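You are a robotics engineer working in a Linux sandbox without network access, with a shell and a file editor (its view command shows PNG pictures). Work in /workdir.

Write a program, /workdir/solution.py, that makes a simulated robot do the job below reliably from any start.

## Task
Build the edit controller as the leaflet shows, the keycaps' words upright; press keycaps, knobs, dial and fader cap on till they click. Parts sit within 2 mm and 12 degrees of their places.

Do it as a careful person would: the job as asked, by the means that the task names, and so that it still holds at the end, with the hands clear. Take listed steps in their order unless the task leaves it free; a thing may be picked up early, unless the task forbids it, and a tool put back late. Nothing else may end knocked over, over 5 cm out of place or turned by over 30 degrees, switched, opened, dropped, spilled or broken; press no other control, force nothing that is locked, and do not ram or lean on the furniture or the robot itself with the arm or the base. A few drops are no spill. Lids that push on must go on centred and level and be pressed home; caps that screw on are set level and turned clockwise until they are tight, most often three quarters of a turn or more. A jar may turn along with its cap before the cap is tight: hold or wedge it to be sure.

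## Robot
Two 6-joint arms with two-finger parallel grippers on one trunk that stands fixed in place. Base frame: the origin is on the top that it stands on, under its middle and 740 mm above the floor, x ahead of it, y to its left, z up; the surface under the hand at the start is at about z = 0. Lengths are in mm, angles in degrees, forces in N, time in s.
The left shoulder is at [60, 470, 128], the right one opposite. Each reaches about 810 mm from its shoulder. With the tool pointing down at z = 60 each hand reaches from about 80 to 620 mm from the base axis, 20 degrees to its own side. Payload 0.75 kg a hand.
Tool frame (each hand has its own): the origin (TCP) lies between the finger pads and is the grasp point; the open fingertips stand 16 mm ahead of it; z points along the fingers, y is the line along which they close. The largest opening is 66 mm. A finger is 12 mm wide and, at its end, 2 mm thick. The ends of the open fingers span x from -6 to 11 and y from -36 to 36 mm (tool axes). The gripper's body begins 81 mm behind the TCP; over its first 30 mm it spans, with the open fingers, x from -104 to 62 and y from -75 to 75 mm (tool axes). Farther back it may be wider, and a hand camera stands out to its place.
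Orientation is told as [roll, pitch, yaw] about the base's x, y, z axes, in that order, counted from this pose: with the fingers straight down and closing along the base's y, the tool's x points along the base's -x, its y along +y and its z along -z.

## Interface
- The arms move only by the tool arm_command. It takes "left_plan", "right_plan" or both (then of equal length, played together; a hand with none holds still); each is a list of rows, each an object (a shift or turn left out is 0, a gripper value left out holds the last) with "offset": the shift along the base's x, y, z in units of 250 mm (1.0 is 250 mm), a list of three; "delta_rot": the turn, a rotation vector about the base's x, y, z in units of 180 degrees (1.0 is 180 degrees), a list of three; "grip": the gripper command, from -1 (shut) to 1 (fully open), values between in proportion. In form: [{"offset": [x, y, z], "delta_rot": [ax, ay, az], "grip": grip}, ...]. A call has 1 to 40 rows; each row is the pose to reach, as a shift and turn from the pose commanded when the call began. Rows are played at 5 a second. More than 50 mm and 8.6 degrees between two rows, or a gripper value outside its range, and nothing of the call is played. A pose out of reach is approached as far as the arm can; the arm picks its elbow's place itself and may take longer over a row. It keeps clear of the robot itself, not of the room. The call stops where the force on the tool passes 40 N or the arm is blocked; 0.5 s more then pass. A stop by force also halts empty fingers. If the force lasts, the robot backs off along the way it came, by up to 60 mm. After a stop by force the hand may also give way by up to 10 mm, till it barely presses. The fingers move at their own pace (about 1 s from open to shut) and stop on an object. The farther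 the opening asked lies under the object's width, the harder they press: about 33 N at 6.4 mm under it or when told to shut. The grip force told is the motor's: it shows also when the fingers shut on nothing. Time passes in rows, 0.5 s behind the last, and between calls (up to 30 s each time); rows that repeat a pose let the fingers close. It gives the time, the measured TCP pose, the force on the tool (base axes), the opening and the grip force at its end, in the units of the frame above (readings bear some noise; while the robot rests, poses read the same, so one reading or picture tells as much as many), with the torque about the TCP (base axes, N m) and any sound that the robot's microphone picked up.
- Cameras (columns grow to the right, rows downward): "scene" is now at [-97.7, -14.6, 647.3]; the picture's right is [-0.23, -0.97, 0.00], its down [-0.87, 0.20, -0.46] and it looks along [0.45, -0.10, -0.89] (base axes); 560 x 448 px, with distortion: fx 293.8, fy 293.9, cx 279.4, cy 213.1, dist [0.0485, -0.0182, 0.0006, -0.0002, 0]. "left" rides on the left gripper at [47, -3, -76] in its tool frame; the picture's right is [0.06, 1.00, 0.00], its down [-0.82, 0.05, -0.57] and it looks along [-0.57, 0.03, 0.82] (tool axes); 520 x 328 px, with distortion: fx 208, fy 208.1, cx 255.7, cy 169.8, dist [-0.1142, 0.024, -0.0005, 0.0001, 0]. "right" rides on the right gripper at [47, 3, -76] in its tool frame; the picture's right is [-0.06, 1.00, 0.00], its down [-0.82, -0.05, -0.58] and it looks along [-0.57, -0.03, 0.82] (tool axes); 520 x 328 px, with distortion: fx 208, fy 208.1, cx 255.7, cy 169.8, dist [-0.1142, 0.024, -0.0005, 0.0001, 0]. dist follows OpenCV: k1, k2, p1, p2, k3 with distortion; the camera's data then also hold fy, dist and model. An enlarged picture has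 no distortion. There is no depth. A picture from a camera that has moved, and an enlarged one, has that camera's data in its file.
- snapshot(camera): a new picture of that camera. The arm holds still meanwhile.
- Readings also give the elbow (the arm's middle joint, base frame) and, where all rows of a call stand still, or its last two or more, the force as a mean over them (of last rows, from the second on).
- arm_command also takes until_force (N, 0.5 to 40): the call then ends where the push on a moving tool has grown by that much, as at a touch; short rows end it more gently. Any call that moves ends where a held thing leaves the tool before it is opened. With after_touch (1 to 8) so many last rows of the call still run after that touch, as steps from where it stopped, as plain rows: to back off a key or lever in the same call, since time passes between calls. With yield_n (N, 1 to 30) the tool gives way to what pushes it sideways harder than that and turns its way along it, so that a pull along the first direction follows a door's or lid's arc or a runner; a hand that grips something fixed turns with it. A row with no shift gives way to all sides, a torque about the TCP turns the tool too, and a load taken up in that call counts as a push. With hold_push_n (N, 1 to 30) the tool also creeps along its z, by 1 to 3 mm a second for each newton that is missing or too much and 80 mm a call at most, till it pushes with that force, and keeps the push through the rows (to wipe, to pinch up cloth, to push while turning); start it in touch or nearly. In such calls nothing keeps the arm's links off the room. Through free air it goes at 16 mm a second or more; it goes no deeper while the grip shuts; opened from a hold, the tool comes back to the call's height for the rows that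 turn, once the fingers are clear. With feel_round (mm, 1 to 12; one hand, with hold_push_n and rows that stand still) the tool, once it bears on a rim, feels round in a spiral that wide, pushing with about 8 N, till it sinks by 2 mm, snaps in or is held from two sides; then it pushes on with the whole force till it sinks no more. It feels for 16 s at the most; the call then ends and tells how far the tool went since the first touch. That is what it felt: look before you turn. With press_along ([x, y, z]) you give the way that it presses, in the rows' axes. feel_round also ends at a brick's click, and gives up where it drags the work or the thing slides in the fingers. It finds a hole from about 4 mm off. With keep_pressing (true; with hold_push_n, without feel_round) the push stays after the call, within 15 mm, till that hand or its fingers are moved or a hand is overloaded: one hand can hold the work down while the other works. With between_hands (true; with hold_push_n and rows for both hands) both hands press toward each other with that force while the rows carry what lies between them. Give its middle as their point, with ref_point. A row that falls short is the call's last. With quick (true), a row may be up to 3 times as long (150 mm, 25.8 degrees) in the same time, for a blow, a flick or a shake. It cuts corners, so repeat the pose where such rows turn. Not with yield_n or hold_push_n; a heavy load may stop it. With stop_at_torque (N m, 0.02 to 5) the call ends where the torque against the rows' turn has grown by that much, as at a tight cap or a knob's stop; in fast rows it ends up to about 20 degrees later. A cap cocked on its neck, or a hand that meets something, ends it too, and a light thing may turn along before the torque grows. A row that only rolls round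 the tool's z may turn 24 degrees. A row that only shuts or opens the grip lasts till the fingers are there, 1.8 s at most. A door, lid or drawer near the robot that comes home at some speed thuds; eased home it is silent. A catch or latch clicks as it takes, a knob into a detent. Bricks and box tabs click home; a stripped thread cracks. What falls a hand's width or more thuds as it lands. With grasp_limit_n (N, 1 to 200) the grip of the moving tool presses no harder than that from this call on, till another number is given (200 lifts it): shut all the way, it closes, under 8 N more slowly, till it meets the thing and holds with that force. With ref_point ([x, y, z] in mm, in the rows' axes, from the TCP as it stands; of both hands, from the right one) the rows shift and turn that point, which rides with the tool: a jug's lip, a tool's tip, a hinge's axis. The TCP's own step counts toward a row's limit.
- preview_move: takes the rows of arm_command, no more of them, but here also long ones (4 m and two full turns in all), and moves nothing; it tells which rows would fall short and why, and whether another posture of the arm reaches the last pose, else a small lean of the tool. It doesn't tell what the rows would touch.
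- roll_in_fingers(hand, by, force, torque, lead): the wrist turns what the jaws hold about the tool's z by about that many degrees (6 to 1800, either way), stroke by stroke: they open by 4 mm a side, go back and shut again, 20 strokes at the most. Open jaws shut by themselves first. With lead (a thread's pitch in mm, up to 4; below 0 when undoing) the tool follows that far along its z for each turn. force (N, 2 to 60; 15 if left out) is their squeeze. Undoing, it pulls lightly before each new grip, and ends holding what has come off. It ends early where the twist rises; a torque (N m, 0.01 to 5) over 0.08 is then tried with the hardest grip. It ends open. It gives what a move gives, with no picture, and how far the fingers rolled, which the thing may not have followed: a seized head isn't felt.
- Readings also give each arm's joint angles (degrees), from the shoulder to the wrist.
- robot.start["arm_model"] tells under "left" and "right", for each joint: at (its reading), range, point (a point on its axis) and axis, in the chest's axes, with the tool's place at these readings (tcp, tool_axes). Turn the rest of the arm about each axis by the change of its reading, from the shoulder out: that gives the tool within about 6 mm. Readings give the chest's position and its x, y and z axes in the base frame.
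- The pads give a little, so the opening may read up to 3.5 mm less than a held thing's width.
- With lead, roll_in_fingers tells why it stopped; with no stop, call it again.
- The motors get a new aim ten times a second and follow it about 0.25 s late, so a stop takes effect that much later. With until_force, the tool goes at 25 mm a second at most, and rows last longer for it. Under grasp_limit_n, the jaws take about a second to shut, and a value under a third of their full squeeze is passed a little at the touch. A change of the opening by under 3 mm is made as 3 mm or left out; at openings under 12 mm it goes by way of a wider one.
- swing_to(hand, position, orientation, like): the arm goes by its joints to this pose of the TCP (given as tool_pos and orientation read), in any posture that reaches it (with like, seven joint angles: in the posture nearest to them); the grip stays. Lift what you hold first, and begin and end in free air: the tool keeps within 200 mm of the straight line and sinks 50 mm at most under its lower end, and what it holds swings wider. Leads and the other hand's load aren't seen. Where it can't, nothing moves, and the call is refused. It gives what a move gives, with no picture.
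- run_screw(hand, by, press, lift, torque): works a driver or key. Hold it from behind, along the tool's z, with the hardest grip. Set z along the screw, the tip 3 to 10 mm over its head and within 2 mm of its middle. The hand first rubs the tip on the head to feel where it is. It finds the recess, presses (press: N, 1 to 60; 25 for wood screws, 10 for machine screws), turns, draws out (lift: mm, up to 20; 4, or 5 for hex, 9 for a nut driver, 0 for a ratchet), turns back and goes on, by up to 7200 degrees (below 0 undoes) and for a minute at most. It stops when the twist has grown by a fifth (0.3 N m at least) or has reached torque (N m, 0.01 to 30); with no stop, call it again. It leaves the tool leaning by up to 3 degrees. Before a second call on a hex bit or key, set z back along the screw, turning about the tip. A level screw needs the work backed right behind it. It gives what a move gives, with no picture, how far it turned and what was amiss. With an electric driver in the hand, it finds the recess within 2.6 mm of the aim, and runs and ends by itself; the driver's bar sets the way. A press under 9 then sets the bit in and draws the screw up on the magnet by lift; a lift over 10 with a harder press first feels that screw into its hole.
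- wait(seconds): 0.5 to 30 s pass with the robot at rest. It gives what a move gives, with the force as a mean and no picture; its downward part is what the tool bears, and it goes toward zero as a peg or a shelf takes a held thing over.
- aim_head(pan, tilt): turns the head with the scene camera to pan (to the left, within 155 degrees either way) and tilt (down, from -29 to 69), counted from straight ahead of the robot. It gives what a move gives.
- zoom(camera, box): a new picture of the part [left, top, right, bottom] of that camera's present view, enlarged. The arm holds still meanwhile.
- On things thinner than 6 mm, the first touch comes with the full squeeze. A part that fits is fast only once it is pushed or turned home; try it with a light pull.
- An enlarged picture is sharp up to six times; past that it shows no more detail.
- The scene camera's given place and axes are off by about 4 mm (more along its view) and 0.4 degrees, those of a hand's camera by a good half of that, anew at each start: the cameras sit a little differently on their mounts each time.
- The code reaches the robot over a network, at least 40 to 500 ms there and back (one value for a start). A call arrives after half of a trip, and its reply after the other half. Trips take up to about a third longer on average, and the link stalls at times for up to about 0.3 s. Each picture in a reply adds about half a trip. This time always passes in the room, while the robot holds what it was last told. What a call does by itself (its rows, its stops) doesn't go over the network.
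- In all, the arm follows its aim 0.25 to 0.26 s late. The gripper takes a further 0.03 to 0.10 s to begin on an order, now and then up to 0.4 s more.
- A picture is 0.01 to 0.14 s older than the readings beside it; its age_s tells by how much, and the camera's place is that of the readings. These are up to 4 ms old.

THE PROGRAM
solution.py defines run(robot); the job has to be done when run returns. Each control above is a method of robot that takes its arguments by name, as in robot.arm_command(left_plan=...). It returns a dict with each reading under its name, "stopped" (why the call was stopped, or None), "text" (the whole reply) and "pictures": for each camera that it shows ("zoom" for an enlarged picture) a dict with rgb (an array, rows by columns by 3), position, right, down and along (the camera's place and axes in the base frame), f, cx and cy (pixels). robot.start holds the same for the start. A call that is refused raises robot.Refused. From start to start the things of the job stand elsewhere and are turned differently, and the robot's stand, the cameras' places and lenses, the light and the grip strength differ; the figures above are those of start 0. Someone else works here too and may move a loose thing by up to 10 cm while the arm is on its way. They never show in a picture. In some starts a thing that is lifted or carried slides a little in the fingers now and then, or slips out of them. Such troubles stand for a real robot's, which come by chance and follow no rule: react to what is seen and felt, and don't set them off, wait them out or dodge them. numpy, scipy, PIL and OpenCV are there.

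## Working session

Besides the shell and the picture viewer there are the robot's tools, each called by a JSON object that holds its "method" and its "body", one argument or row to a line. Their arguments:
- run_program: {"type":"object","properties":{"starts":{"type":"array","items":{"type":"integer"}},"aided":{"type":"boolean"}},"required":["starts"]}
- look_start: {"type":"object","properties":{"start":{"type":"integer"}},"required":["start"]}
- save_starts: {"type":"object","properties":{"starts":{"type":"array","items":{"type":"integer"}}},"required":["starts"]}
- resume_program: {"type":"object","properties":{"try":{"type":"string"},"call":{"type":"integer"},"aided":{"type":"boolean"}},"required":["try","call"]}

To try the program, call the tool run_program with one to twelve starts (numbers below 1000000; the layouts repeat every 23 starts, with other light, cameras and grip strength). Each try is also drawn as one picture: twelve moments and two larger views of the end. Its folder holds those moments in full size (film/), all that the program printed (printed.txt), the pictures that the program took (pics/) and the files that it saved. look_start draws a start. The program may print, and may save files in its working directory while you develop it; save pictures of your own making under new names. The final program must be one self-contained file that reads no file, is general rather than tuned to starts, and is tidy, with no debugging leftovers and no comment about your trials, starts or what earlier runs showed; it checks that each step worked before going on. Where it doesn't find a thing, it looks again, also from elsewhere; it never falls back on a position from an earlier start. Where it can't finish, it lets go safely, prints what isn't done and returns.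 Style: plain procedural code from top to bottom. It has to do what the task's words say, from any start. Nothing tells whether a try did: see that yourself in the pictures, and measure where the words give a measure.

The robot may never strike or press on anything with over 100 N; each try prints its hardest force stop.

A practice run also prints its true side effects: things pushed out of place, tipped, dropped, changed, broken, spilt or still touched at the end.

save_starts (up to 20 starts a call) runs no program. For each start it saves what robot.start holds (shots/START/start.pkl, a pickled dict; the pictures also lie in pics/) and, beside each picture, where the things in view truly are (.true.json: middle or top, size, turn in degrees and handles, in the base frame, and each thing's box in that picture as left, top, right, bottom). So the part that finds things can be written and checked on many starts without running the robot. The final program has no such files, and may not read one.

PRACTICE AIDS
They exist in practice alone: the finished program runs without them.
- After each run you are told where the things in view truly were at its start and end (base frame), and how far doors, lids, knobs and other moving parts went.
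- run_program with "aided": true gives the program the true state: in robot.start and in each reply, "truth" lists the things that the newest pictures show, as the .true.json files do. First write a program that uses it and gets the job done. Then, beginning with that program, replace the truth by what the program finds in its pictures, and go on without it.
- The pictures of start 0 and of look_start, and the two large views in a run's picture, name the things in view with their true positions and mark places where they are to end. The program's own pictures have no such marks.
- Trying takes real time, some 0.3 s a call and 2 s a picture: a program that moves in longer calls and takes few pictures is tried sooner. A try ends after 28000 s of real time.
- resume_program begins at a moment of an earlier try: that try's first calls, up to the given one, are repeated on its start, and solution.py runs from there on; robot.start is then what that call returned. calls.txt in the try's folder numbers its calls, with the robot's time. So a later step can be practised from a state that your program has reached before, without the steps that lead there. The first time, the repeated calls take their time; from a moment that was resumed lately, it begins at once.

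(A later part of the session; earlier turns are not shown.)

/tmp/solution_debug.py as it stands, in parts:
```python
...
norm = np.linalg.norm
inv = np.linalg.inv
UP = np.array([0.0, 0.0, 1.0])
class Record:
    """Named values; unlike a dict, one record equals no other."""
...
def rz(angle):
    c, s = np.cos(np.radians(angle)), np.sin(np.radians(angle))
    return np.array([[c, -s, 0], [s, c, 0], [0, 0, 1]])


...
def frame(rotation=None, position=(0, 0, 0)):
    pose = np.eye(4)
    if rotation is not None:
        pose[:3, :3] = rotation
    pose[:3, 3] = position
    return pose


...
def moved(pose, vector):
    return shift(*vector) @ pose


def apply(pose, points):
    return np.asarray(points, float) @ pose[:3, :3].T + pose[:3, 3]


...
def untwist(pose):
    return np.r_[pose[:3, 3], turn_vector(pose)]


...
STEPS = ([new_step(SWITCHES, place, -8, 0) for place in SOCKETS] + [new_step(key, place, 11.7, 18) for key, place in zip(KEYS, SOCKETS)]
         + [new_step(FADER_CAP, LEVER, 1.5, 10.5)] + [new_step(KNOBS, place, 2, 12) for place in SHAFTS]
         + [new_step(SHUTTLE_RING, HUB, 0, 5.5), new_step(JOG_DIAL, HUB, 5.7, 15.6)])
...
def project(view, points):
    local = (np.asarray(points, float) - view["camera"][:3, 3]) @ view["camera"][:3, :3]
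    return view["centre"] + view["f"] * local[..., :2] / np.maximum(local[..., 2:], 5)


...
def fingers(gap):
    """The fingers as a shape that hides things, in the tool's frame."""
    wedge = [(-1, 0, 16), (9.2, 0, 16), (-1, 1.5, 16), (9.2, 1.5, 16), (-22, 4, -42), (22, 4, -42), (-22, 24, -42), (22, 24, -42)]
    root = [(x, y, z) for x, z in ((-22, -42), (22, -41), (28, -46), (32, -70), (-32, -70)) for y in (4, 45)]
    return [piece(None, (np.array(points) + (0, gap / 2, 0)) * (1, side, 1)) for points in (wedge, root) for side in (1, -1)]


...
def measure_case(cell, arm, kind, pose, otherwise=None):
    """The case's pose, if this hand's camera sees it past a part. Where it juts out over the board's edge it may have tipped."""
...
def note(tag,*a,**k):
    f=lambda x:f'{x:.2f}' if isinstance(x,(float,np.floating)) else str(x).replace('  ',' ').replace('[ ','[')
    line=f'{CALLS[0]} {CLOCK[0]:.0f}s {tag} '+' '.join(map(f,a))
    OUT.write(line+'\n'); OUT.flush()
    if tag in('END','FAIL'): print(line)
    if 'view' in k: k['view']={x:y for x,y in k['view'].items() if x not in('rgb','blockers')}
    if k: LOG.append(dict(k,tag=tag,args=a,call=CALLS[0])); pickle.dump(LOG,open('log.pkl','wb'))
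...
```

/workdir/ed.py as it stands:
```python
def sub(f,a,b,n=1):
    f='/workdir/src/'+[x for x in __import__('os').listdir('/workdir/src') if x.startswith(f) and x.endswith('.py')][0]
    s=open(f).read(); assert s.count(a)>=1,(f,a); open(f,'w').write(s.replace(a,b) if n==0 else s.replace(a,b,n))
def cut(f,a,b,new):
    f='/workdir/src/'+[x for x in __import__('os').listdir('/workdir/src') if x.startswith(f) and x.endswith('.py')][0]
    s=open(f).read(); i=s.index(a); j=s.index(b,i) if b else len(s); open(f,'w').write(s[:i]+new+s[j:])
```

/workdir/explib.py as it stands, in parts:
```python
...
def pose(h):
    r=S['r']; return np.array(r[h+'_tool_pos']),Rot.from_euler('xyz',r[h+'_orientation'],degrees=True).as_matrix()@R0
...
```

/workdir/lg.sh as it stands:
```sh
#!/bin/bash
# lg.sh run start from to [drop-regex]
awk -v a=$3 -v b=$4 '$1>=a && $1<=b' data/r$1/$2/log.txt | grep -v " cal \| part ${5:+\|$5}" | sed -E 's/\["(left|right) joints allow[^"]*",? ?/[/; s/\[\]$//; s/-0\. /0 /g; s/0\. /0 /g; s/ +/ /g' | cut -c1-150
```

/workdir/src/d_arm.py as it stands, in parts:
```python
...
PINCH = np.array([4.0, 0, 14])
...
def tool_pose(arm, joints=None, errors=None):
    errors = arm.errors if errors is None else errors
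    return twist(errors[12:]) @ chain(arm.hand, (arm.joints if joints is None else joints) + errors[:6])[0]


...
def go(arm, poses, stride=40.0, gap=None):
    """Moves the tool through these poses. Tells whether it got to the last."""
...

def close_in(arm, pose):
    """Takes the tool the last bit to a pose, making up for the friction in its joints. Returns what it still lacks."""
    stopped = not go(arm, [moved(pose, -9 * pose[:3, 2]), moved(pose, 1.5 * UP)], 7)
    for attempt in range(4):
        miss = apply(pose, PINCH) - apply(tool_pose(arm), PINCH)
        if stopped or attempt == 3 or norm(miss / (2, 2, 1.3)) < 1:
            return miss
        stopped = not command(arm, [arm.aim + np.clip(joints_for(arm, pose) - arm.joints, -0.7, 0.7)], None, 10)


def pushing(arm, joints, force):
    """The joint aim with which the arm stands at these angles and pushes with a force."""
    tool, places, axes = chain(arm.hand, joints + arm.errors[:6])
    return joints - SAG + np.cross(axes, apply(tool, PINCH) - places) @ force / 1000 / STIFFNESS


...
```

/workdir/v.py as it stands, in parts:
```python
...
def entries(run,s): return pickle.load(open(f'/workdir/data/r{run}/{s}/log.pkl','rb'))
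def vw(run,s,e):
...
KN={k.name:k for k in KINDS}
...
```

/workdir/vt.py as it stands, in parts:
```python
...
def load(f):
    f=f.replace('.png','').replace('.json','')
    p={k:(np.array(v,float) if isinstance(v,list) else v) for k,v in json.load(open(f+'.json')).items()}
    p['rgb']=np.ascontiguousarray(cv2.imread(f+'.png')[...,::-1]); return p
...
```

```bash
cd /workdir && ./lg.sh 29 2004 592 645 CREEP | cut -c1-130; echo -----;  ./lg.sh 29 2001 485 570 CREEP | cut -c1-130; echo ----; ./lg.sh 29 2002 438 470 CREEP | cut -c1-130;  ./lg.sh 29 2002 560 590 CREEP | cut -c1-130
```

```text
592 1102s press 18 [3.4 -0.1 0.1] [-0.6 1.1 17.9] 
593 1103s SOUND ['heard: snap'] ['heard']
593 1103s press 22 [3.4 -0.1 -0.7] [0.7 -1.2 20.5] ['heard: snap']
595 1108s MOVE shuttle ring right 2.10 [338.5 -232.9 38. ] 0.00 24.80 None
599 1115s see shuttle ring 0.72 [-1.5 1.1 1.5 0.1 -0.7 -0.6]
601 1119s closed in [-0.7 1.3 0.1] [1.7 0.2 1.1]
602 1120s shut 8.60 8.80
605 1125s hold shuttle ring 0.58 [0.6 -0.3 -0.6 -2.6 -1.6 0.1]
606 1125s case 0.69 [-0.1 0.1 2.3 -1.2 0.5 -0.1]
608 1133s case 0.64 [0.5 0.3 -1.2 0.8 -0.3 0.2]
608 1133s set on shuttle ring 0 [-1.6 1.1 1.6] [-1.7 1.8 0.7 0.3 0.1 -0.1] [-1. -4.2 3.1]
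613 1142s case 0.63 [-0.1 0.1 2. 1. 0.9 -0.2]
614 1142s after shuttle ring 0.68 [-1.8 1.7 1.4 -3.7 -1.4 -0.4]
614 1142s MOVE jog dial right 0.06 [351.9 -336.5 42.1] 0.00 52.00 None
616 1149s see jog dial 0.86 [-1.3 1.1 1.1 -0.5 0 1.1]
618 1153s closed in [0.1 1.1 -0.8] [0.9 -0.1 1.9]
619 1155s shut 35.00 36.00
622 1160s hold jog dial 0.87 [-0.7 -0.1 -1.5 0 -0.5 0 ]
623 1160s case 0.61 [1.5 1.8 -7.2 0.9 -1.7 0.2]
623 1160s TROUBLE True
638 1168s survey 0.94 [235.2 -68.2 42.9 -0.1 -0.2 97.1] [294.1 -48.9 15. 0 0 0.4]
638 1168s still shuttle ring 0.72
640 1180s hold jog dial 0.88 [0 0 0 0 0 -0.]
641 1180s case 0.65 [1. 1.5 -2.6 0.2 -0.4 -0.2]
643 1188s case 0.61 [0.5 2.4 0.6 -7.2 -1.6 -1.4]
643 1188s set on jog dial 0 [-0.6 1.5 12.5] [-0.6 1.5 12.5 0.5 -0.5 -0.1] [-0.4 -0.5 14. ]
645 1192s hold jog dial 0.88 [0 0 -0.1 0 1.1 0 ]
-----
485 726s MOVE knob left 0.08 [330.9 198.3 37.5] 0.00 36.50 [130 40 0.]
489 732s see knob 0.70 [0.4 -0.2 1.8 0 0 4.5]
491 735s closed in [-0.4 1.2 -0.2] [-2.3 0.9 1.1]
492 737s shut 19.80 20.50
495 743s STOP left stopped in row 9 (left hand): the held thing left the tool; the commanded pose is now the measured one [130.3 3
495 743s set down [-0.3 -2.3 13. ] [-0.6 0.4 2.1]
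499 748s see knob 0.29 [-3.7 0.5 0.6 -0.1 0 -2.9]
499 748s locate 1 0.69 [13.8 -3.2 0 0.2 0.1 50.8]
499 748s MOVE knob right 0.08 [136.6 28.2 22.5] 0.00 36.50 None
504 757s see knob 0.72 [-0.4 -0.6 0.5 -0.3 0.1 5.3]
508 762s closed in [-3. -2.1 -5.8] [1.7 7.5 -1.2]
508 762s shut 36.00 20.50
510 765s MISSED 
525 769s survey 0.94 [269.6 -45.6 43. 0 0.1 -89.3] [284.7 -45.5 15. 0 0 0.6]
525 769s inspect knob left 3.60
527 778s see knob 0.72 [0.2 -2. 1.4 0.6 4.4 0 ]
527 778s locate 1 0.71 [0 -0.4 16.3 -180 0 0.5]
527 778s MOVE knob right 3.22 [167.7 -22.5 26.3] 0.00 36.50 [113.5 -86.6 10.2]
531 787s see knob 0.66 [-0.6 1.1 -0.4 0 -4.2 0.1]
531 787s locate 1 0.60 [-1.9 2. 15.7 179.3 -0.1 6.8]
535 792s closed in [-0.9 2. -3.1] [-0.5 -2.4 -0.2]
536 794s shut 19.80 20.50
539 803s set down [0.4 3.2 0.9] [0.1 -1.4 7. ]
543 807s see knob 0.79 [-1.4 -1.5 0.5 -0.2 0.1 0 ]
543 807s MOVE knob right 7.69 [118.8 -104.6 18.8] 45.00 36.50 [85. -125. 0.]
545 816s SHORT right [-0.4 0.2 0.1 3.7 0.6 -3.7] [66. -3. 147.9 100.1 23.1 56.3] 
545 816s MISSED 
561 824s survey 0.94 [269.6 -45.6 43. 0 0.1 -89.3] [284.7 -45.5 15. 0 0 0.6]
561 824s inspect knob left 0.07
563 833s see knob 0.74 [-0.1 0 -0.4 0.6 -0.3 -0.3]
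563 833s locate 1 0.74 [-0.2 0 -0.1 0.2 -0.1 1.4]
563 833s MOVE knob right 0.10 [137.9 27.9 22.1] 0.00 36.50 None
567 841s see knob 0.74 [-0.4 -0.5 0.8 -0.2 0.4 -0.8]
----
440 662s see knob 0.72 [-0.3 -0.8 0.3 -0.2 0.1 -1.5]
444 667s closed in [-1.8 -1.3 -5.1] [0.8 5.9 -1.4]
444 667s shut 36.10 20.50
446 670s MISSED 
461 674s survey 0.95 [274. -47.6 42.7 0.1 0 -89.7] [289.1 -47.4 15. 0 0 0.3]
461 674s MOVE knob left 0.05 [313.8 125.5 37.5] 0.00 36.50 [130 70 0.]
463 683s see knob 0.71 [1.3 -1.3 1. 0.3 -0.1 -3.9]
467 688s closed in [-0.3 -0.6 -1. ] [-2.6 3.3 -0.5]
468 689s shut 19.80 20.50
561 833s see shuttle ring 0.72 [-2. -0.4 0.5 -0.1 -0.3 -2.3]
565 838s closed in [-0.5 -0.9 -2.2] [-1.4 -1.6 0.8]
566 839s shut 0.00 8.80
568 842s MISSED 
583 846s survey 0.95 [274. -47.7 42.8 0.1 0 -89.7] [289.1 -47.4 15. 0 0 0.3]
583 846s MOVE shuttle ring right 2.02 [297.1 -328.1 37.5] -0.00 24.80 None
585 853s see shuttle ring 0.73 [0.6 1.5 -0.1 -0.2 -0.3 0.8]
587 856s closed in [1.1 -0.1 0.4] [0.6 0.5 2.4]
588 858s shut 8.40 8.80
```

```bash
cd /workdir && cat v.py | head -40; sed -n 1,200p debug.py; python3 v.py 29 2004 606,608,613,623,641,643
```

```text
# v.py RUN START tag call[,call..]  -> m.png with overlays
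from dev import *
import os
def entries(run,s): return pickle.load(open(f'/workdir/data/r{run}/{s}/log.pkl','rb'))
def vw(run,s,e):
    v=dict(e['view']); d=f'/workdir/data/r{run}/{s}/pics/'
    cs=[int(l.split()[0]) for l in open(d+'../calls.txt') if l.split()[-1] in('zoom','snapshot')]
    fs=sorted(glob.glob(d+'*.png'),key=lambda f:int(os.path.basename(f).split('_')[0]))[3:]
    f=fs[cs.index(v['call'])]
    rgb=cv2.imread(f)[...,::-1]
    w=v['white']
    v['rgb']=np.minimum(cv2.GaussianBlur(np.asarray(rgb,np.float32),(0,0),0.7)/np.float32(w),np.float32(255/max(w))); v['blockers']=[]
    return v
KN={k.name:k for k in KINDS}
if __name__=='__main__':
    run,s=sys.argv[1:3]; ims=[]
    calls=[int(c) for c in sys.argv[3].split(',')]
    for e in entries(run,s):
        if e['call'] in calls and 'view' in e and e['tag'] in('after','see','hold','case'):
            v=vw(run,s,e); sh=CASE if e['tag']=='case' else KN[e['args'][0]].shape
            ims.append(overlay(v,[(sh,e['guess'])])); ims.append(overlay(v,[(sh,e['pose'])]))
    cv2.imwrite('m.png',np.vstack([np.hstack(ims[i:i+2]) for i in range(0,len(ims),2)]))
def head(run,s,e):
    d=f'/workdir/data/r{run}/{s}/pics/'
    cs=[int(l.split()[0]) for l in open(d+'../calls.txt') if l.split()[-1] in('zoom','snapshot')]
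    kinds=[l.split()[-1] for l in open(d+'../calls.txt') if l.split()[-1] in('zoom','snapshot')]
    fs=sorted(glob.glob(d+'*.png'),key=lambda f:int(os.path.basename(f).split('_')[0]))[3:]
    j=cs.index(e['call']); i=j
    while kinds[i]!='snapshot': i-=1
    tiles=[]
    for f in fs[i+1:j+1]:
        p=json.load(open(f[:-3]+'json')); p['rgb']=cv2.imread(f)[...,::-1]; tiles.append(p)
    pic=stitched(tiles); v=as_view(pic,e['view']['camera']); return as_view(pic,e['view']['camera'],case_colour(v,e['pose']))
import pickle,time
np.set_printoptions(precision=1,suppress=True,linewidth=200)
CALLS=[0]; CLOCK=[0.0]; LOG=[]; OUT=open('log.txt','w')
def note(tag,*a,**k):
    f=lambda x:f'{x:.2f}' if isinstance(x,(float,np.floating)) else str(x).replace('  ',' ').replace('[ ','[')
    line=f'{CALLS[0]} {CLOCK[0]:.0f}s {tag} '+' '.join(map(f,a))
    OUT.write(line+'\n'); OUT.flush()
    if tag in('END','FAIL'): print(line)
    if 'view' in k: k['view']={x:y for x,y in k['view'].items() if x not in('rgb','blockers')}
    if k: LOG.append(dict(k,tag=tag,args=a,call=CALLS[0])); pickle.dump(LOG,open('log.pkl','wb'))
def heard(arm):
    return [l for l in arm.reply['text'].split('\n') if not l.startswith(('left_','right_','chest','head','time','stops so'))] or ''
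class watched:
    def __init__(s,r): s.r=r; s.start=r.start; s.Refused=r.Refused
    def __getattr__(s,n):
        def call(**k):
            CALLS[0]+=1; rep=getattr(s.r,n)(**k); CLOCK[0]=rep.get('time',CLOCK[0]) or CLOCK[0]
            x=[l for l in rep['text'].split('\n') if 'sound' in l or 'heard' in l]
            if x: note('SOUND',x,[a for a in rep if 'ound' in a or 'heard' in a])
            return rep
        return call
_run=run
def run(robot):
    try: _run(robot)
    except Exception as e:
        import traceback; OUT.write('99999 0s CRASH '+traceback.format_exc()); OUT.flush(); raise SystemExit('CRASH '+repr(e)[:100])
```

View /workdir/m.png

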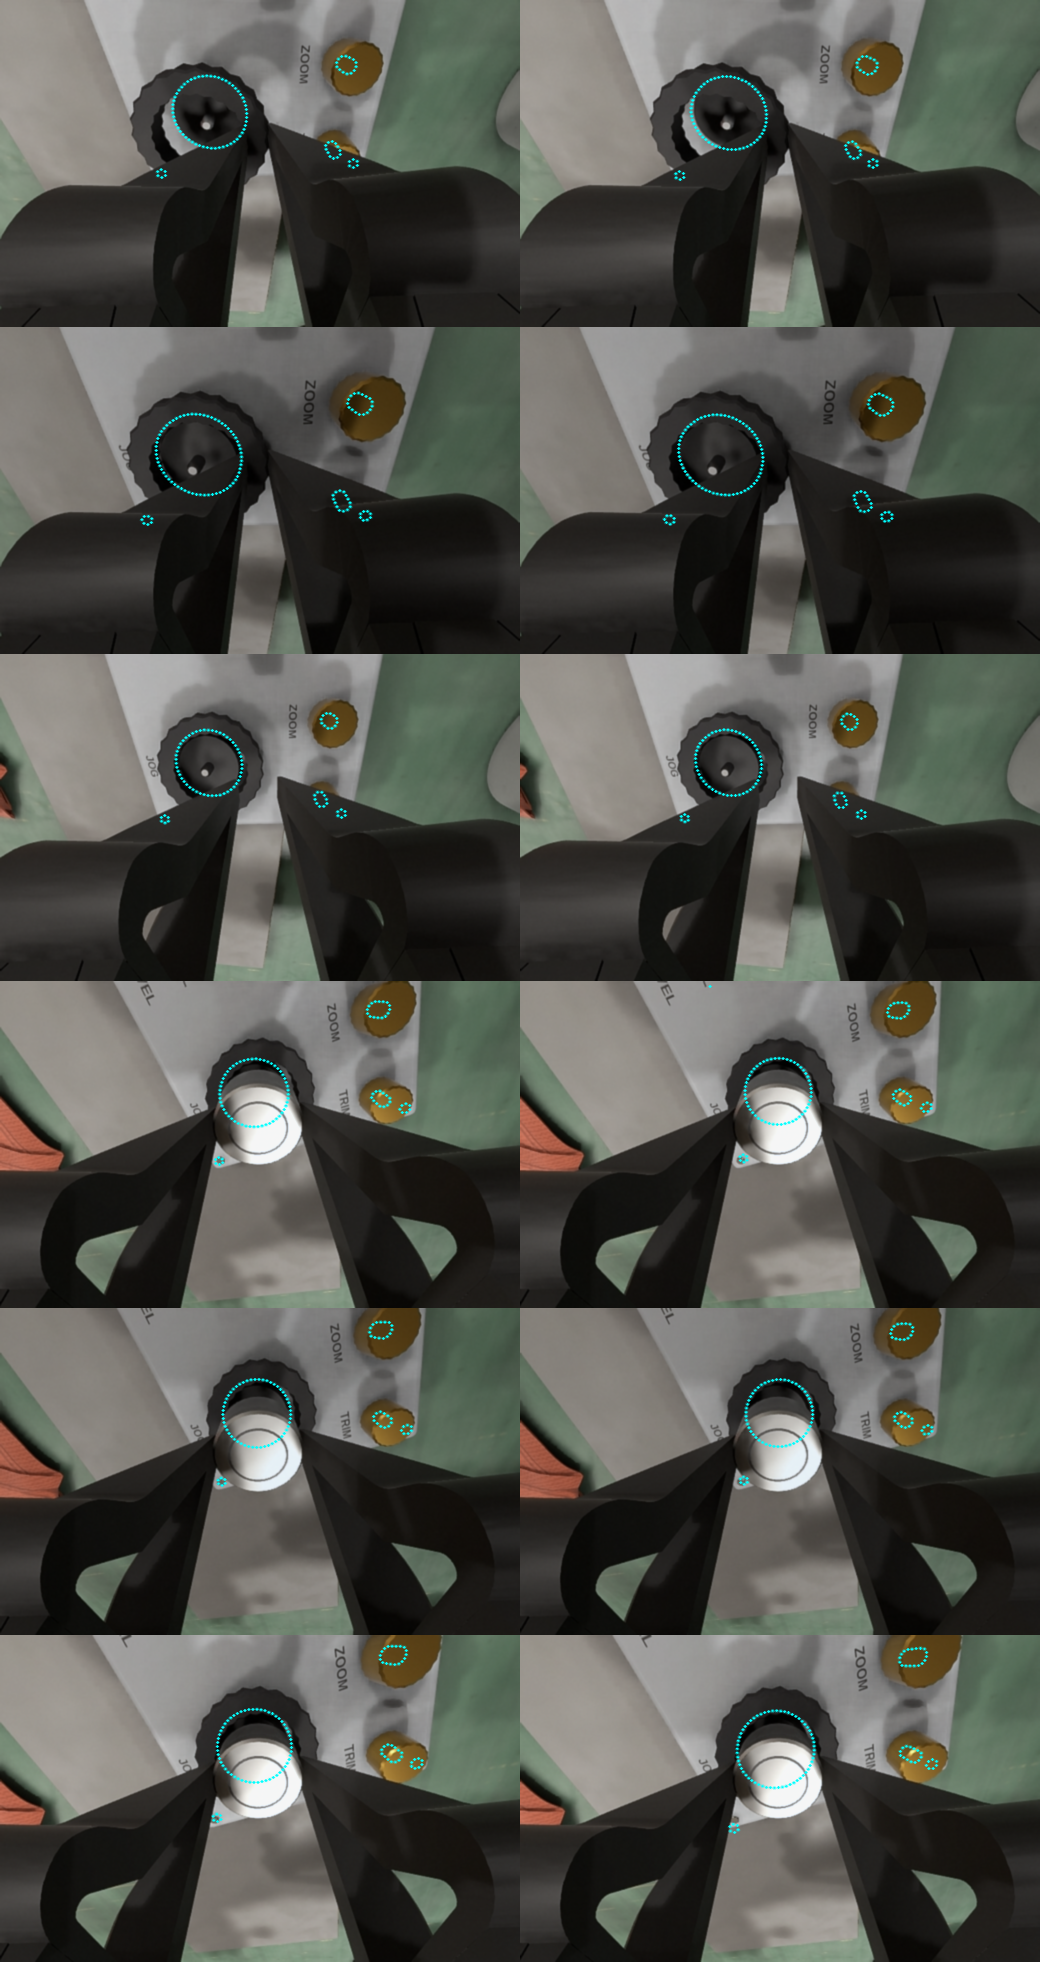

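```bash
cd /workdir && cat dev.py | head -30; grep -n "def outline" -A36 src/c_fit.py; grep -n "def measure_case" -A22 src/j_act.py; cat > t_close.py <<'EOF'
import glob,re,numpy as np
rows=[]
for f in glob.glob('data/r2[6-9]/*/log.txt'):
    L=open(f).read().split('\n'); prev=None; mv=''
    for l in L:
        if ' MOVE ' in l: mv=l
        if ' see ' in l: prev=int(l.split()[0])
        if 'closed in' in l:
            v=[float(x) for x in re.findall(r'-?\d+\.\d*',l.split('closed in')[1])]
            rows.append((int(l.split()[0])-prev-1,v,f,l.split()[0],mv))
n=np.array([r[0] for r in rows]); print(np.bincount(n))
for r in rows:
    if np.linalg.norm(np.array(r[1][:3])/(2,2,1.3))>2: print(r[0],r[1],r[2][5:-8],r[3],r[4].split('MOVE')[1][:60])
EOF
python3 t_close.py
```

```text
import glob,json,pickle,sys,time
import numpy as np
np.set_printoptions(precision=2,suppress=True,linewidth=170)
CALLS=[0]
def note(*a,**k): pass
exec(compile(''.join(open(f).read() for f in sorted(glob.glob('/workdir/src/*.py'))),'all','exec'))
from vt import load,stitch
from mont import mont
def undist(p):
    if 'dist' not in p: return p
    K=np.array([[p['f'],0,p['cx']-.5],[0,p['fy'],p['cy']-.5],[0,0,1]]); k=1.3; h,w=p['rgb'].shape[:2]
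    K2=np.array([[p['f']*k,0,w*k/2-.5],[0,p['f']*k,h*k/2-.5],[0,0,1]])
    m=cv2.initUndistortRectifyMap(K,p['dist'],None,K2,(int(w*k),int(h*k)),cv2.CV_32FC1)
    q={a:b for a,b in p.items() if a not in('dist','fy')}; q.update(rgb=cv2.remap(p['rgb'],*m,cv2.INTER_CUBIC),f=p['f']*k,cx=w*k/2,cy=h*k/2); return q
def overlay(view,items,scale=1,crop=None,blockers=(),spacing=4):
    im=np.clip(view['rgb'],0,255).astype(np.uint8)[...,::-1]
    px=[project(view,apply(T,outline(view,sh,T,blockers,spacing)[0])) for sh,T in items]
    o=np.zeros(2,int)
    if crop:
        a=np.vstack(px); c=((a.min(0)+a.max(0))/2 if len(a) else project(view,items[0][1][:3,3])).astype(int); o=np.clip(c-crop//2,0,np.maximum(np.array(im.shape[1::-1])-crop,0)); im=im[o[1]:o[1]+crop,o[0]:o[0]+crop]
    im=cv2.resize(im,None,fx=scale,fy=scale,interpolation=cv2.INTER_CUBIC if scale>=1 else cv2.INTER_AREA)
    for p in px:
        for u in p: cv2.circle(im,tuple((((u-o+.5)*scale-.5)*16).round().astype(int).tolist()),14,(255,255,0),-1,cv2.LINE_AA,4)
    return im
def truth(s):
    seen={}
    for c in ('scene','left','right'):
        for t in json.load(open(f'/workdir/shots/{s%23}/pics/000_{c}.true.json'))['things']: seen[(t['name'],tuple(t['centre']))]=t
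    return list(seen.values())
71:def outline(view, shape, pose, blockers=(), spacing=4.0):
72-    """Points along the shape's visible contours: their places on the shape, outward normals in the picture, materials."""
73-    eye = apply(inv(pose), view["camera"][:3, 3])
74-    places, normals, materials = [np.zeros((0, 3))], [np.zeros((0, 2))], []
75-    for one in shape:
76-        if one["material"] is None or ("side" in one and one["side"] * unit(eye - one["points"][0])[2] < 0.25):
77-            continue
78-        world = apply(pose, one["points"])
79-        if ((world - view["camera"][:3, 3]) @ view["camera"][:3, 2]).min() < 25:
80-            continue
81-        pixels = project(view, world)
82-        order = cv2.convexHull(pixels.astype(np.float32), returnPoints=False).ravel()
83-        following = np.roll(order, -1)
84-        sides = pixels[following] - pixels[order]
85-        lengths = norm(sides, axis=1) + 1e-9
86-        ends = np.cumsum(lengths)
87-        count = max(int(ends[-1] / spacing), 6)
88-        along = (np.arange(count) + 0.5) * ends[-1] / count
89-        k = np.searchsorted(ends, along)
90-        share = 1 - (ends[k] - along) / lengths[k]
91-        points = one["points"][order[k]] * (1 - share[:, None]) + one["points"][following[k]] * share[:, None]
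92-        keep = ~covered(points, eye, [other for other in shape if other is not one])
93-        if len(one["points"]) <= 12:
94-            keep &= np.minimum(share, 1 - share) * lengths[k] > 1.5
95-        places.append(points[keep])
96-        normals.append((sides[k, ::-1] * (1, -1) / lengths[k, None])[keep])
97-        materials += [one["material"]] * keep.sum()
98-    places, normals, materials = np.vstack(places), np.vstack(normals), np.array(materials, str)
99-    world = apply(pose, places)
100-    keep = inside(view, project(view, world))
101-    for other, other_pose in blockers:
102-        back = inv(other_pose)
103-        keep &= ~covered(apply(back, world), apply(back, view["camera"][:3, 3]), other, 1.0)
104-    return places[keep], normals[keep], materials[keep]
105-
106-
107-def edge_strength(inner, outer, material):
176:def measure_case(cell, arm, kind, pose, otherwise=None):
177-    """The case's pose, if this hand's camera sees it past a part. Where it juts out over the board's edge it may have tipped."""
178-    view = look(arm, None, 1.25)
179-    shape = CASE + [one for step in cell.done for one in placed(step.kind.shape, step.seat)]
180-    edge = cell.board @ shift(-BOARD_SIZE[0] / 2, 0, 0)
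181-    juts = int(apply(inv(edge) @ cell.case, oblong(260, 136, 0))[:, 0].min() < -20)
182-    best = None, 0.0
183-    for reach, tips in ((5, (0,)), (5, (-3, -6, -9, 3, 6, 9) * juts), (22, (0,))):
184-        for tip in tips:
185-            guess = edge @ frame(ry(tip)) @ inv(edge) @ cell.case
186-            found = fit(view, shape, guess, [4, 4, 2, 1 + juts, 1 + juts, 1.5], view["blockers"] + [(kind.shape, pose)], reach, (4, 2.5, 1.5, 1, 0.8, 0.8), 3.5)
187-            best = max(best, found[:2], key=lambda r: r[1])
188-        if best[1] > 0.8:
189-            break
190-    note("case", best[1], None if best[0] is None else untwist(inv(cell.case) @ best[0]), view=view, guess=cell.case, pose=best[0], hiding=pose, kind=kind.name, tool=tool_pose(arm), gap=arm.gap, done=len(cell.done))  #D
191-    return best[0] if best[1] > 0.62 else otherwise
192-
193-
194-def slide_on(cell, arm, step, target):
195-    """Pushes the held part lightly until it slides on or bears, and follows the case if that tips. Returns how far the part is from its seat."""
196-    case = cell.case
197-    for again in (False, True):
198-        for force in (7, 9, 11, 13):
[ 47 924   8 159]
3 [-1.9, 1.1, -3.8, -0.2, 0.3, -0.4] r28/181 128  switch right 1.23 [100.7 74.8 28.7] 0.00 34.00 None
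3 [-1.7, 1.5, -2.2, 0.3, 0.0, 0.3] r28/181 253  switch right 1.22 [101.2 74.1 28.2] 0.00 34.00 None
1 [2.7, 0.2, 9.1, 0.4, 0.1, 5.1] r28/176 315  BACK keycap right 6.93 [188.2 -368.2  23.5] 20.00 40.00 [13
3 [2.4, 3.1, -2.5, -3.0, -4.7, -0.8] r28/175 267  MARK keycap right 0.71 [302.2 -55.4 36. ] 0.00 40.00 None
3 [-2.6, 0.6, -2.1, 0.1, 3.5, 0.7] r28/177 212  IN keycap left 0.13 [130.7 -10.5 22.9] 0.00 40.00 None
3 [-2.8, 2.4, -2.3, -2.2, 3.2, -0.4] r28/177 432  knob left 0.08 [319.9 176.7 37.5] 0.00 36.50 [130. -5.  0.]
3 [-2.6, -0.8, -2.1, -0.5, 8.2, 0.4] r28/182 291  BACK keycap left 0.56 [84.8 -80.7 20.9] 0.00 40.00 None
3 [-1.5, 1.0, -2.9, 0.0, 3.6, 0.1] r28/172 487  knob right 0.21 [103.2 -1.2 21.8] -0.00 36.50 None
3 [-0.3, 1.1, -2.5, -0.5, -2.4, 0.4] r28/164 85  switch right 1.07 [118.1 -5.2 29. ] -0.00 34.00 None
3 [-0.5, 3.3, -1.8, -0.5, -4.7, 0.2] r28/164 128  switch right 1.07 [119.3 -4.4 28.8] -0.00 34.00 None
3 [-0.3, 4.8, -3.4, 0.9, -2.6, -1.7] r28/164 170  switch right 1.06 [118.3 -1.8 28.7] 0.00 34.00 None
3 [-2.0, -1.1, -2.3, -0.6, -0.1, -0.1] r28/164 644  knob left 0.02 [331.8 108.9 37.5] -0.00 36.50 None
3 [-1.9, -2.0, 1.9, -2.1, -2.5, 11.6] r28/173 598  knob right 6.23 [120.8 -105.  22.6] 25.00 36.50 [85. -140. 
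3 [-3.7, 0.3, -1.4, -0.2, -3.2, 0.8] r28/173 613  knob right 0.12 [90.7 -134.7  23.6] 0.00 36.50 None
3 [-0.1, -0.8, -2.9, 0.7, 1.2, -1.2] r28/178 440  STOP keycap right 0.20 [328. -191.6  36. ] -0.00 40.00 None
3 [-0.7, 0.6, -3.6, 0.2, -0.6, -1.2] r28/183 568  knob left 0.09 [342.7 137.1 37.5] 0.00 36.50 [130. -5.  0.]
3 [0.6, -0.2, -3.1, 2.5, -3.8, -0.9] r26/106 465  knob left 0.08 [327.9 109.5 37.4] 0.00 36.50 [310. 10. 15.]
3 [-2.6, 2.0, -5.6, -2.1, -2.3, -0.5] r26/106 481  knob right 0.19 [313.9 12.2 36.9] -0.00 36.50 None
3 [-2.0, 1.5, -2.8, -0.1, -5.9, -0.2] r26/132 87  switch right 1.33 [85.6 89.6 28.3] 0.00 34.00 None
3 [-1.2, 1.9, -3.0, -0.2, -1.3, 0.5] r26/132 198  switch right 1.33 [86. 89.8 28.1] 0.00 34.00 None
3 [-3.3, 0.3, -4.6, 0.7, -4.4, -1.1] r26/132 239  switch right 1.31 [85.6 90.1 28.4] 0.00 34.00 None
3 [1.7, 1.2, -2.5, -0.5, -5.6, 1.3] r26/113 308  BACK keycap left 0.87 [90.1 -83.5 19.7] 0.00 40.00 None
3 [0.7, -1.0, -3.8, 2.6, 5.2, -0.5] r26/112 128  switch right 9.98 [292.4 53.5 44.3] -0.00 34.00 None
3 [0.4, -0.6, -3.0, -0.2, 4.5, 0.1] r26/112 213  switch right 1.46 [103.2 84.9 28.8] 0.00 34.00 None
3 [-1.8, 1.2, -2.7, 1.1, 3.6, 1.1] r26/112 292  switch right 1.63 [105.1 91.  28.4] -0.00 34.00 None
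3 [-1.8, 0.9, -3.0, 0.4, -1.2, -0.8] r26/112 546  knob left 0.17 [320.1 153.7 37.5] 0.00 36.50 None
3 [-0.3, -0.5, -3.1, 0.6, 0.5, 0.3] r26/109 157  switch right 1.38 [84.6 89.2 27.6] -0.00 34.00 None
3 [1.3, 1.0, -2.4, 0.1, 0.3, -0.5] r26/118 173  switch right 1.06 [119.  -5.3 29.1] -0.00 34.00 None
3 [-0.8, -0.3, -3.3, -0.3, -2.0, 0.5] r26/118 297  switch right 1.13 [104.3 59.5 29.4] 0.00 34.00 None
3 [-1.2, 0.4, -3.6, 0.8, 6.4, -1.5] r26/110 545  knob right 0.12 [118.9 27.5 22.4] 0.00 36.50 None
3 [-1.5, 1.8, -2.5, -2.6, 4.1, -0.5] r26/107 88  switch left 3.10 [352.5 81.5 42.1] 0.00 34.00 None
3 [-0.6, 1.2, -3.3, -0.2, -4.4, -0.4] r26/101 284  switch right 0.97 [119. 12. 29.] 0.00 34.00 None
3 [-0.1, -0.7, -3.0, 1.1, 5.6, 0.5] r26/135 262  switch right 1.49 [104.8 91.3 25. ] -0.00 34.00 None
3 [-0.8, -1.8, -3.1, 0.9, 6.2, -1.1] r29/2009 510  knob right 0.12 [115.2  2.6 23.3] -0.00 36.50 None
3 [-2.0, -1.4, -2.3, -0.7, 1.5, 0.1] r29/2010 71  switch left 0.18 [212.5 170.2 42.1] 0.00 34.00 [115. 10.  0
3 [-1.6, 0.9, -3.2, -0.2, -0.8, -1.4] r29/2010 247  switch right 0.97 [117.4 13.1 29. ] -0.00 34.00 None
3 [-3.0, -2.1, -5.8, 1.7, 7.5, -1.2] r29/2001 508  knob right 0.08 [136.6 28.2 22.5] 0.00 36.50 None
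3 [-0.9, 2.0, -3.1, -0.5, -2.4, -0.2] r29/2001 535  knob right 3.22 [167.7 -22.5 26.3] 0.00 36.50 [113.5 -86.6 
3 [-1.8, -0.0, -2.6, -0.8, 3.0, -1.6] r29/2004 226  switch left 0.23 [293.1 106.3 43.5] -0.00 34.00 [115. -5.  
3 [-1.0, -2.7, -3.5, -0.9, -2.3, -2.5] r29/2004 242  switch right 1.07 [111.  -1.6 28.8] 0.00 34.00 None
3 [-2.5, 0.2, -2.3, -0.1, 3.6, -0.2] r29/2003 309  BACK keycap left 3.17 [130.7 -10.5 27. ] 0.00 30.00 [121.9 
3 [1.9, -3.1, -3.1, 0.1, 1.8, -1.1] r29/2008 282  MARK keycap left 1.84 [105.1 -0.4 22.2] 0.00 40.00 None
3 [0.3, 0.9, -3.3, 0.2, 4.0, -0.5] r29/2011 620  knob right 0.14 [116.6 -2.3 23.2] 0.00 36.50 None
3 [-0.1, -0.1, -2.7, -0.2, 1.0, -1.1] r29/2007 416  knob left 0.06 [322.5 159.4 37.5] 0.00 36.50 [130. -5.  0.]
3 [-1.8, -1.3, -5.1, 0.8, 5.9, -1.4] r29/2002 444  knob right 0.10 [130.4 -0.3 22.4] -0.00 36.50 None
3 [-1.6, -0.1, -2.9, 1.4, -3.4, -0.3] r27/134 203  switch left 0.21 [230.1 117.7 42.5] 0.00 34.00 [85. 85. 0.]
3 [-2.9, -0.3, -3.2, -0.2, -6.3, -1.5] r27/134 220  switch right 1.44 [83.7 87.4 28.4] 0.00 34.00 None
3 [-2.0, -1.6, -2.0, -1.0, -1.8, 0.3] r27/102 229  IN keycap right 0.11 [273.8 -294.1  36.1] -0.00 40.00 [130.
3 [-2.7, 0.5, -1.9, -0.8, 2.4, 0.1] r27/102 568  knob left 0.07 [281.2 114.7 37.4] 0.00 36.50 [130. -5.  0.]
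3 [-3.2, 0.8, -4.1, 1.1, -1.8, -1.6] r27/102 588  knob left 0.42 [334.5 130.  37.5] 0.00 36.50 [130. -80.  0.
3 [-1.5, -1.0, -3.1, 0.9, 0.0, -1.5] r27/102 611  knob left 0.43 [335.8 131.5 37.5] 0.00 36.50 [130. -80.  0.
3 [-0.7, 0.7, -4.4, -0.6, 3.5, -0.4] r27/157 129  switch right 1.36 [84.1 88.7 28.6] 0.00 34.00 None
3 [-3.8, -0.7, -2.9, 0.6, -0.1, -1.9] r27/117 188  switch left 0.98 [118.8 96.9 28. ] 0.00 34.00 None
3 [-0.8, 1.7, -2.5, 3.0, -2.0, -0.3] r27/117 506  knob left 0.09 [338.6 130.2 37.5] 0.00 36.50 [130. -5.  0.]
3 [-3.8, 1.4, -1.5, -2.0, 3.4, 0.1] r27/122 577  knob left 0.22 [289.3 184.1 37.7] 0.00 36.50 [100. -5.  0.]
3 [-1.6, 2.3, -3.3, -0.3, 0.3, -0.8] r27/122 593  knob right 0.25 [103.6 -2.  22.5] 0.00 36.50 None
3 [-3.1, 2.4, -2.8, -1.9, 3.1, -0.6] r27/121 377  fader cap left 0.08 [346.4 110.9 37. ] 0.00 30.00 [130. -5.
3 [-2.2, 1.2, -3.0, 0.0, -1.3, -0.7] r27/121 481  knob right 0.11 [131.5  1.7 23.1] -0.00 36.50 None
3 [-4.0, -1.0, -2.7, 0.7, -2.5, -1.5] r27/115 567  knob right 0.14 [115.7 -0.9 23.5] -0.00 36.50 None
3 [-1.9, 2.0, -2.3, -1.4, -6.1, 0.7] r27/124 85  switch right 1.00 [116.9 14.8 29.4] 0.00 34.00 None
3 [-3.2, 0.0, -3.7, -1.4, -3.1, -0.7] r27/124 265  switch right 1.05 [132.8 61.  29.1] 0.00 34.00 None
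```

```bash
cd /workdir && cp -r src data/src_027 && cat > t_case.py <<'EOF'
# offline replay of measure_case: python3 t_case.py out.pkl
from v import *
from multiprocessing import Pool
def job(a):
    run,s=a; out=[]; E=entries(run,s); board=None
    for l in open(f'data/r{run}/{s}/log.txt'):
        if ' survey ' in l and board is None:
            import re
            v=[float(x) for x in re.findall(r'-?\d+\.\d*',l.split('] [')[1])]; board=frame(rz(v[5]),v[:3])
    for e in E:
        if e['tag']!='case' or e['call']%3: continue
        view=vw(run,s,e); view['blockers']=[(fingers(e['gap']),e['tool'])]
        cell=Record(case=e['guess'],board=board,done=STEPS[:e['done']]); got={}
        G=globals(); import dev
        dev.look=lambda *a:view; dev.note=lambda tag,score,*a,**k:got.update(score=score,pose=k['pose']); dev.tool_pose=lambda arm:None
        dev.measure_case(cell,Record(gap=0),KN[e['kind']],e['hiding'])
        seat=STEPS[e['done']].seat
        out.append((run,s,e['call'],e['kind'],got['score'],None if got['pose'] is None else untwist(inv(e['guess']@seat)@got['pose']@seat),
                    None if got['pose'] is None else got['pose']@seat))
    return out
if __name__=='__main__':
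    jobs=[(int(d.split('/')[1][1:]),int(d.split('/')[2])) for d in sorted(glob.glob('data/r2[789]/*'))]
    with Pool(os.cpu_count()) as p: R=sum(p.map(job,jobs,1),[])
    pickle.dump(R,open(sys.argv[1],'wb')); print(len(R))
EOF
nproc; time python3 t_case.py /tmp/case_old.pkl
```

```text
2
895
real	4m10.494s
user	7m9.961s
sys	0m0.742s
```

```bash
cd /workdir && python3 - <<'EOF'
from ed import *
sub('c_fit','''def outline(view, shape, pose, blockers=(), spacing=4.0):''','''def in_front(view, pose, corners):
    """The corners of what is left of a convex piece when it is cut off just before the camera, and their depths."""
    depths = apply(inv(view["camera"]) @ pose, corners)[:, 2]
    near, far = depths < 25, depths >= 25
    share = (25 - depths[near, None, None]) / (depths[far, None] - depths[near, None, None])
    cut = (corners[near, None] * (1 - share) + corners[far] * share).reshape(-1, 3)
    return np.vstack([corners[far], cut]), np.r_[depths[far], np.full(len(cut), 25)]


def outline(view, shape, pose, blockers=(), spacing=4.0):''')
sub('c_fit','''        world = apply(pose, one["points"])
        if ((world - view["camera"][:3, 3]) @ view["camera"][:3, 2]).min() < 25:
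            continue
        pixels = project(view, world)
''','''        corners, depths = in_front(view, pose, one["points"])
        if depths.max(initial=0) < 35:
            continue
        pixels = project(view, apply(pose, corners))
''')
sub('c_fit','''        points = one["points"][order[k]] * (1 - share[:, None]) + one["points"][following[k]] * share[:, None]
''','''        early, late = (1 - share[:, None]) / depths[order[k], None], share[:, None] / depths[following[k], None]
        points = (corners[order[k]] * early + corners[following[k]] * late) / (early + late)
''')
EOF
time python3 t_case.py /tmp/case_new.pkl; cat > t_cmp.py <<'EOF'
import pickle,numpy as np,sys
np.set_printoptions(precision=1,suppress=True,linewidth=170)
A=pickle.load(open(sys.argv[1],'rb'));B=pickle.load(open(sys.argv[2],'rb'))
a=np.array([r[4] for r in A]);b=np.array([r[4] for r in B])
print('pct',np.percentile(a,[0,1,5,25,50]).round(2)*100,np.percentile(b,[0,1,5,25,50]).round(2)*100)
da=np.array([r[5] for r in A]);db=np.array([r[5] for r in B])
print('rms old',np.sqrt((da**2).mean(0))*10,'new',np.sqrt((db**2).mean(0))*10)
d=np.abs(da-db)
print('diff pct',np.percentile(d,[50,90,99],axis=0))
for i in np.argsort(-d[:,:3].max(1))[:22]: print(A[i][:4],round(a[i],2),round(b[i],2),da[i],db[i])
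print('lowest new')
for i in np.argsort(b)[:10]: print(A[i][:4],round(a[i],2),round(b[i],2),da[i],db[i])
EOF
python3 t_cmp.py /tmp/case_old.pkl /tmp/case_new.pkl
```

```text
895
pct [65. 69. 75. 81. 85.] [67. 71. 76. 81. 85.]
rms old [ 3.8  4.5 10.   7.3  5.1  0.9] new [3.8 4.5 9.8 7.2 5.1 0.9]
diff pct [[0.  0.  0.  0.  0.  0. ]
 [0.  0.1 0.2 0.2 0.1 0. ]
 [0.1 0.2 0.9 0.8 0.5 0.1]]
(28, 164, 678, 'shuttle ring') 0.69 0.82 [-0.8 -0.5  0.4 -0.3  0.1 -0.6] [-0.1  0.4 -1.6  0.9 -0.2 -0.2]
(29, 2004, 606, 'shuttle ring') 0.69 0.81 [-0.2 -0.1  2.  -1.2  0.5 -0.1] [-0.1  0.5  0.2 -0.5  0.1 -0.3]
(28, 181, 342, 'IN keycap') 0.65 0.68 [ 0.6 -0.2 -3.  -2.6  0.7 -0.1] [ 0.7 -0.3 -1.5 -0.9  0.3 -0.1]
(29, 2005, 531, 'shuttle ring') 0.7 0.81 [ 0.2 -0.1  1.8 -0.9  0.9 -0. ] [ 0.4  0.4  0.4 -0.4  0.2 -0.2]
(29, 2010, 114, 'switch') 0.75 0.86 [-1.2  1.1 -3.7 -3.1 -1.9 -0. ] [-2.6  1.1 -2.7 -2.5 -1.9  0.1]
(28, 176, 369, 'BACK keycap') 0.76 0.77 [ 0.7 -0.3  2.2 -1.2  0.3  0.2] [ 0.5 -0.2  0.9 -0.4 -0.1  0.1]
(28, 175, 339, 'BACK keycap') 0.76 0.78 [ 0.3 -0.4  1.5 -1.1  0.2 -0. ] [ 0.2 -0.3  0.2 -0.  -0.1 -0.1]
(28, 179, 366, 'BACK keycap') 0.81 0.82 [-0.1 -0.3  0.6 -0.4  0.3  0.1] [-0.2 -0.1 -0.4 -0.  -0.1 -0. ]
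(27, 134, 411, 'STOP keycap') 0.78 0.74 [ 0.8 -0.4  1.1  0.2 -0.1  0.3] [ 0.7 -0.1  0.1  0.3 -0.3  0.3]
(28, 179, 354, 'BACK keycap') 0.77 0.79 [ 0.7 -0.   1.1 -0.5  0.3  0.1] [ 0.6  0.2  0.2 -0.2 -0.  -0. ]
(29, 2005, 393, 'STOP keycap') 0.8 0.77 [ 0.1  0.1  1.  -0.7 -0.1  0. ] [-0.   0.3  0.2 -0.8 -0.1  0. ]
(27, 157, 318, 'MARK keycap') 0.73 0.77 [ 0.6 -0.1  2.5  1.1 -0.1 -0.4] [ 0.5 -0.1  1.6  0.5 -0.5 -0.3]
(27, 142, 432, 'STOP keycap') 0.76 0.73 [-0.4  0.   0.3 -0.7 -0.4  0.1] [-0.5  0.2 -0.5 -0.5 -0.5  0.1]
(28, 179, 237, 'IN keycap') 0.72 0.74 [ 0.1  0.4 -0.5 -0.3 -0.6  0.1] [ 0.   0.3  0.3  0.8 -0.7  0. ]
(28, 173, 420, 'PLAY keycap') 0.85 0.88 [ 0.3 -0.1  0.8 -0.7 -0.4  0.1] [ 0.2  0.   0.1 -0.  -0.1 -0. ]
(27, 157, 321, 'MARK keycap') 0.72 0.74 [-0.2  0.3 -0.4 -0.  -0.1  0.1] [-0.2  0.2 -1.1 -0.6 -0.4  0.1]
(28, 172, 282, 'MARK keycap') 0.73 0.76 [-0.2  0.6  1.4  0.4  0.3 -0.3] [-0.3  0.5  0.7  0.2  0.2 -0.3]
(28, 174, 255, 'MARK keycap') 0.7 0.72 [-0.  -0.2  0.3  0.2 -0.2 -0. ] [-0.1 -0.2 -0.4 -0.4 -0.3 -0. ]
(27, 157, 573, 'shuttle ring') 0.88 0.91 [-0.   0.1  0.2  0.1 -0.4  0.1] [ 0.   0.2 -0.5  0.3  0.3  0.1]
(28, 174, 258, 'MARK keycap') 0.74 0.75 [ 0.1 -0.  -0.   0.  -0.  -0.1] [ 0.  -0.1 -0.7 -0.4 -0.2 -0. ]
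(29, 2006, 408, 'STOP keycap') 0.78 0.8 [-0.1  0.2  0.3 -0.3 -0.  -0. ] [-0.1  0.3 -0.3 -0.  -0.2 -0.1]
(29, 2010, 651, 'shuttle ring') 0.9 0.93 [-0.2  0.   0.4  0.  -0.1  0.1] [-0.2  0.  -0.2  0.1  0.1  0.1]
lowest new
(28, 181, 387, 'OUT keycap') 0.72 0.67 [ 1.   1.2  0.4 -2.2  1.4 -0.1] [ 1.   1.3  0.5 -2.2  1.4 -0. ]
(28, 181, 342, 'IN keycap') 0.65 0.68 [ 0.6 -0.2 -3.  -2.6  0.7 -0.1] [ 0.7 -0.3 -1.5 -0.9  0.3 -0.1]
(28, 178, 372, 'MARK keycap') 0.75 0.68 [-0.3 -0.3 -0.6  0.1  0.3 -0.2] [-0.3 -0.2 -0.3  0.1  0.2 -0.2]
(27, 122, 183, 'switch') 0.68 0.69 [-0.1  0.3  0.2  0.1  0.   0. ] [-0.1  0.3  0.1  0.  -0.   0. ]
(27, 115, 429, 'STOP keycap') 0.69 0.69 [ 0.1  0.1  0.2 -0.   0.3  0.1] [ 0.   0.2 -0.3 -0.2 -0.3  0. ]
(27, 124, 279, 'switch') 0.7 0.7 [ 0.   0.1 -0.  -0.  -0.   0. ] [ 0.   0.1 -0.  -0.  -0.   0. ]
(27, 122, 300, 'MARK keycap') 0.66 0.7 [ 0.3 -0.2  0.1 -0.   0.3 -0.1] [ 0.3 -0.3  0.5  0.4  0.5 -0.1]
(28, 181, 384, 'OUT keycap') 0.75 0.7 [ 0.7  0.4 -0.5  0.5  0.1  0.2] [ 0.7  0.4 -0.5  0.5  0.   0.2]
(27, 115, 444, 'STOP keycap') 0.7 0.71 [-0.1 -0.1  0.5 -0.4  0.   0. ] [-0.1  0.   0.4 -1.  -0.2  0.1]
(28, 181, 321, 'IN keycap') 0.65 0.71 [ 1.  -0.6 -1.5 -0.6  0.3  0. ] [ 1.  -0.6 -1.3 -0.3  0.3  0.1]
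real	4m25.996s
user	7m36.303s
sys	0m0.784s
```

```bash
cd /workdir && grep -n "def close_in" -A14 src/d_arm.py && grep -n "closed in" src/*.py && python3 - <<'EOF'
from ed import *
cut('d_arm','def close_in(arm, pose):','def pushing(','''def close_in(arm, pose):
    """Takes the tool the last bit to a pose. Where friction makes it miss, it comes in anew with its aim corrected. Returns what it still lacks."""
    aim = pose
    for _ in range(3):
        there = go(arm, [moved(aim, -12 * pose[:3, 2]), moved(aim, 1.5 * UP)], 7)
        miss = apply(pose, PINCH) - apply(tool_pose(arm), PINCH)
        note("closing", miss, arm.force)  #D
        if not there or norm(miss / (2, 2, 1.6)) < 1:
            break
        aim = moved(aim, 0.7 * miss.clip(-4, 4))
    return miss


''')
EOF
grep -n "def close_in" -A18 src/d_arm.py; grep -n "def go" -A14 src/d_arm.py
```

```text
185:def close_in(arm, pose):
186-    """Takes the tool the last bit to a pose, making up for the friction in its joints. Returns what it still lacks."""
187-    stopped = not go(arm, [moved(pose, -9 * pose[:3, 2]), moved(pose, 1.5 * UP)], 7)
188-    for attempt in range(4):
189-        miss = apply(pose, PINCH) - apply(tool_pose(arm), PINCH)
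190-        if stopped or attempt == 3 or norm(miss / (2, 2, 1.3)) < 1:
191-            return miss
192-        stopped = not command(arm, [arm.aim + np.clip(joints_for(arm, pose) - arm.joints, -0.7, 0.7)], None, 10)
193-
194-
195-def pushing(arm, joints, force):
196-    """The joint aim with which the arm stands at these angles and pushes with a force."""
197-    tool, places, axes = chain(arm.hand, joints + arm.errors[:6])
198-    return joints - SAG + np.cross(axes, apply(tool, PINCH) - places) @ force / 1000 / STIFFNESS
199-
src/j_act.py:101:    note("closed in", tool[:3, :3].T @ miss, arm.force)  #D
185:def close_in(arm, pose):
186-    """Takes the tool the last bit to a pose. Where friction makes it miss, it comes in anew with its aim corrected. Returns what it still lacks."""
187-    aim = pose
188-    for _ in range(3):
189-        there = go(arm, [moved(aim, -12 * pose[:3, 2]), moved(aim, 1.5 * UP)], 7)
190-        miss = apply(pose, PINCH) - apply(tool_pose(arm), PINCH)
191-        note("closing", miss, arm.force)  #D
192-        if not there or norm(miss / (2, 2, 1.6)) < 1:
193-            break
194-        aim = moved(aim, 0.7 * miss.clip(-4, 4))
195-    return miss
196-
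197-
198-def pushing(arm, joints, force):
199-    """The joint aim with which the arm stands at these angles and pushes with a force."""
200-    tool, places, axes = chain(arm.hand, joints + arm.errors[:6])
201-    return joints - SAG + np.cross(axes, apply(tool, PINCH) - places) @ force / 1000 / STIFFNESS
202-
203-
126:def go(arm, poses, stride=40.0, gap=None):
127-    """Moves the tool through these poses. Tells whether it got to the last."""
128-    aims, before = [], arm.joints
129-    for pose in poses:
130-        joints = joints_for(arm, pose)
131-        aims.append(joints - SAG + PLAY * np.clip((joints - before) / 0.4, -1, 1))
132-        before = joints
133-    there = command(arm, aims, gap, stride) and np.abs(arm.joints - joints).max() < 3
134-    if not there: note("SHORT", arm.hand, arm.joints - joints, joints, heard(arm))  #D
135-    arm.adrift = arm.adrift or not there
136-    return there
137-
138-
139-def overhead(arm, pose):
140-    """An upright tool pose that is clear of everything on the table, above this one or as near to that as the arm reaches."""
```

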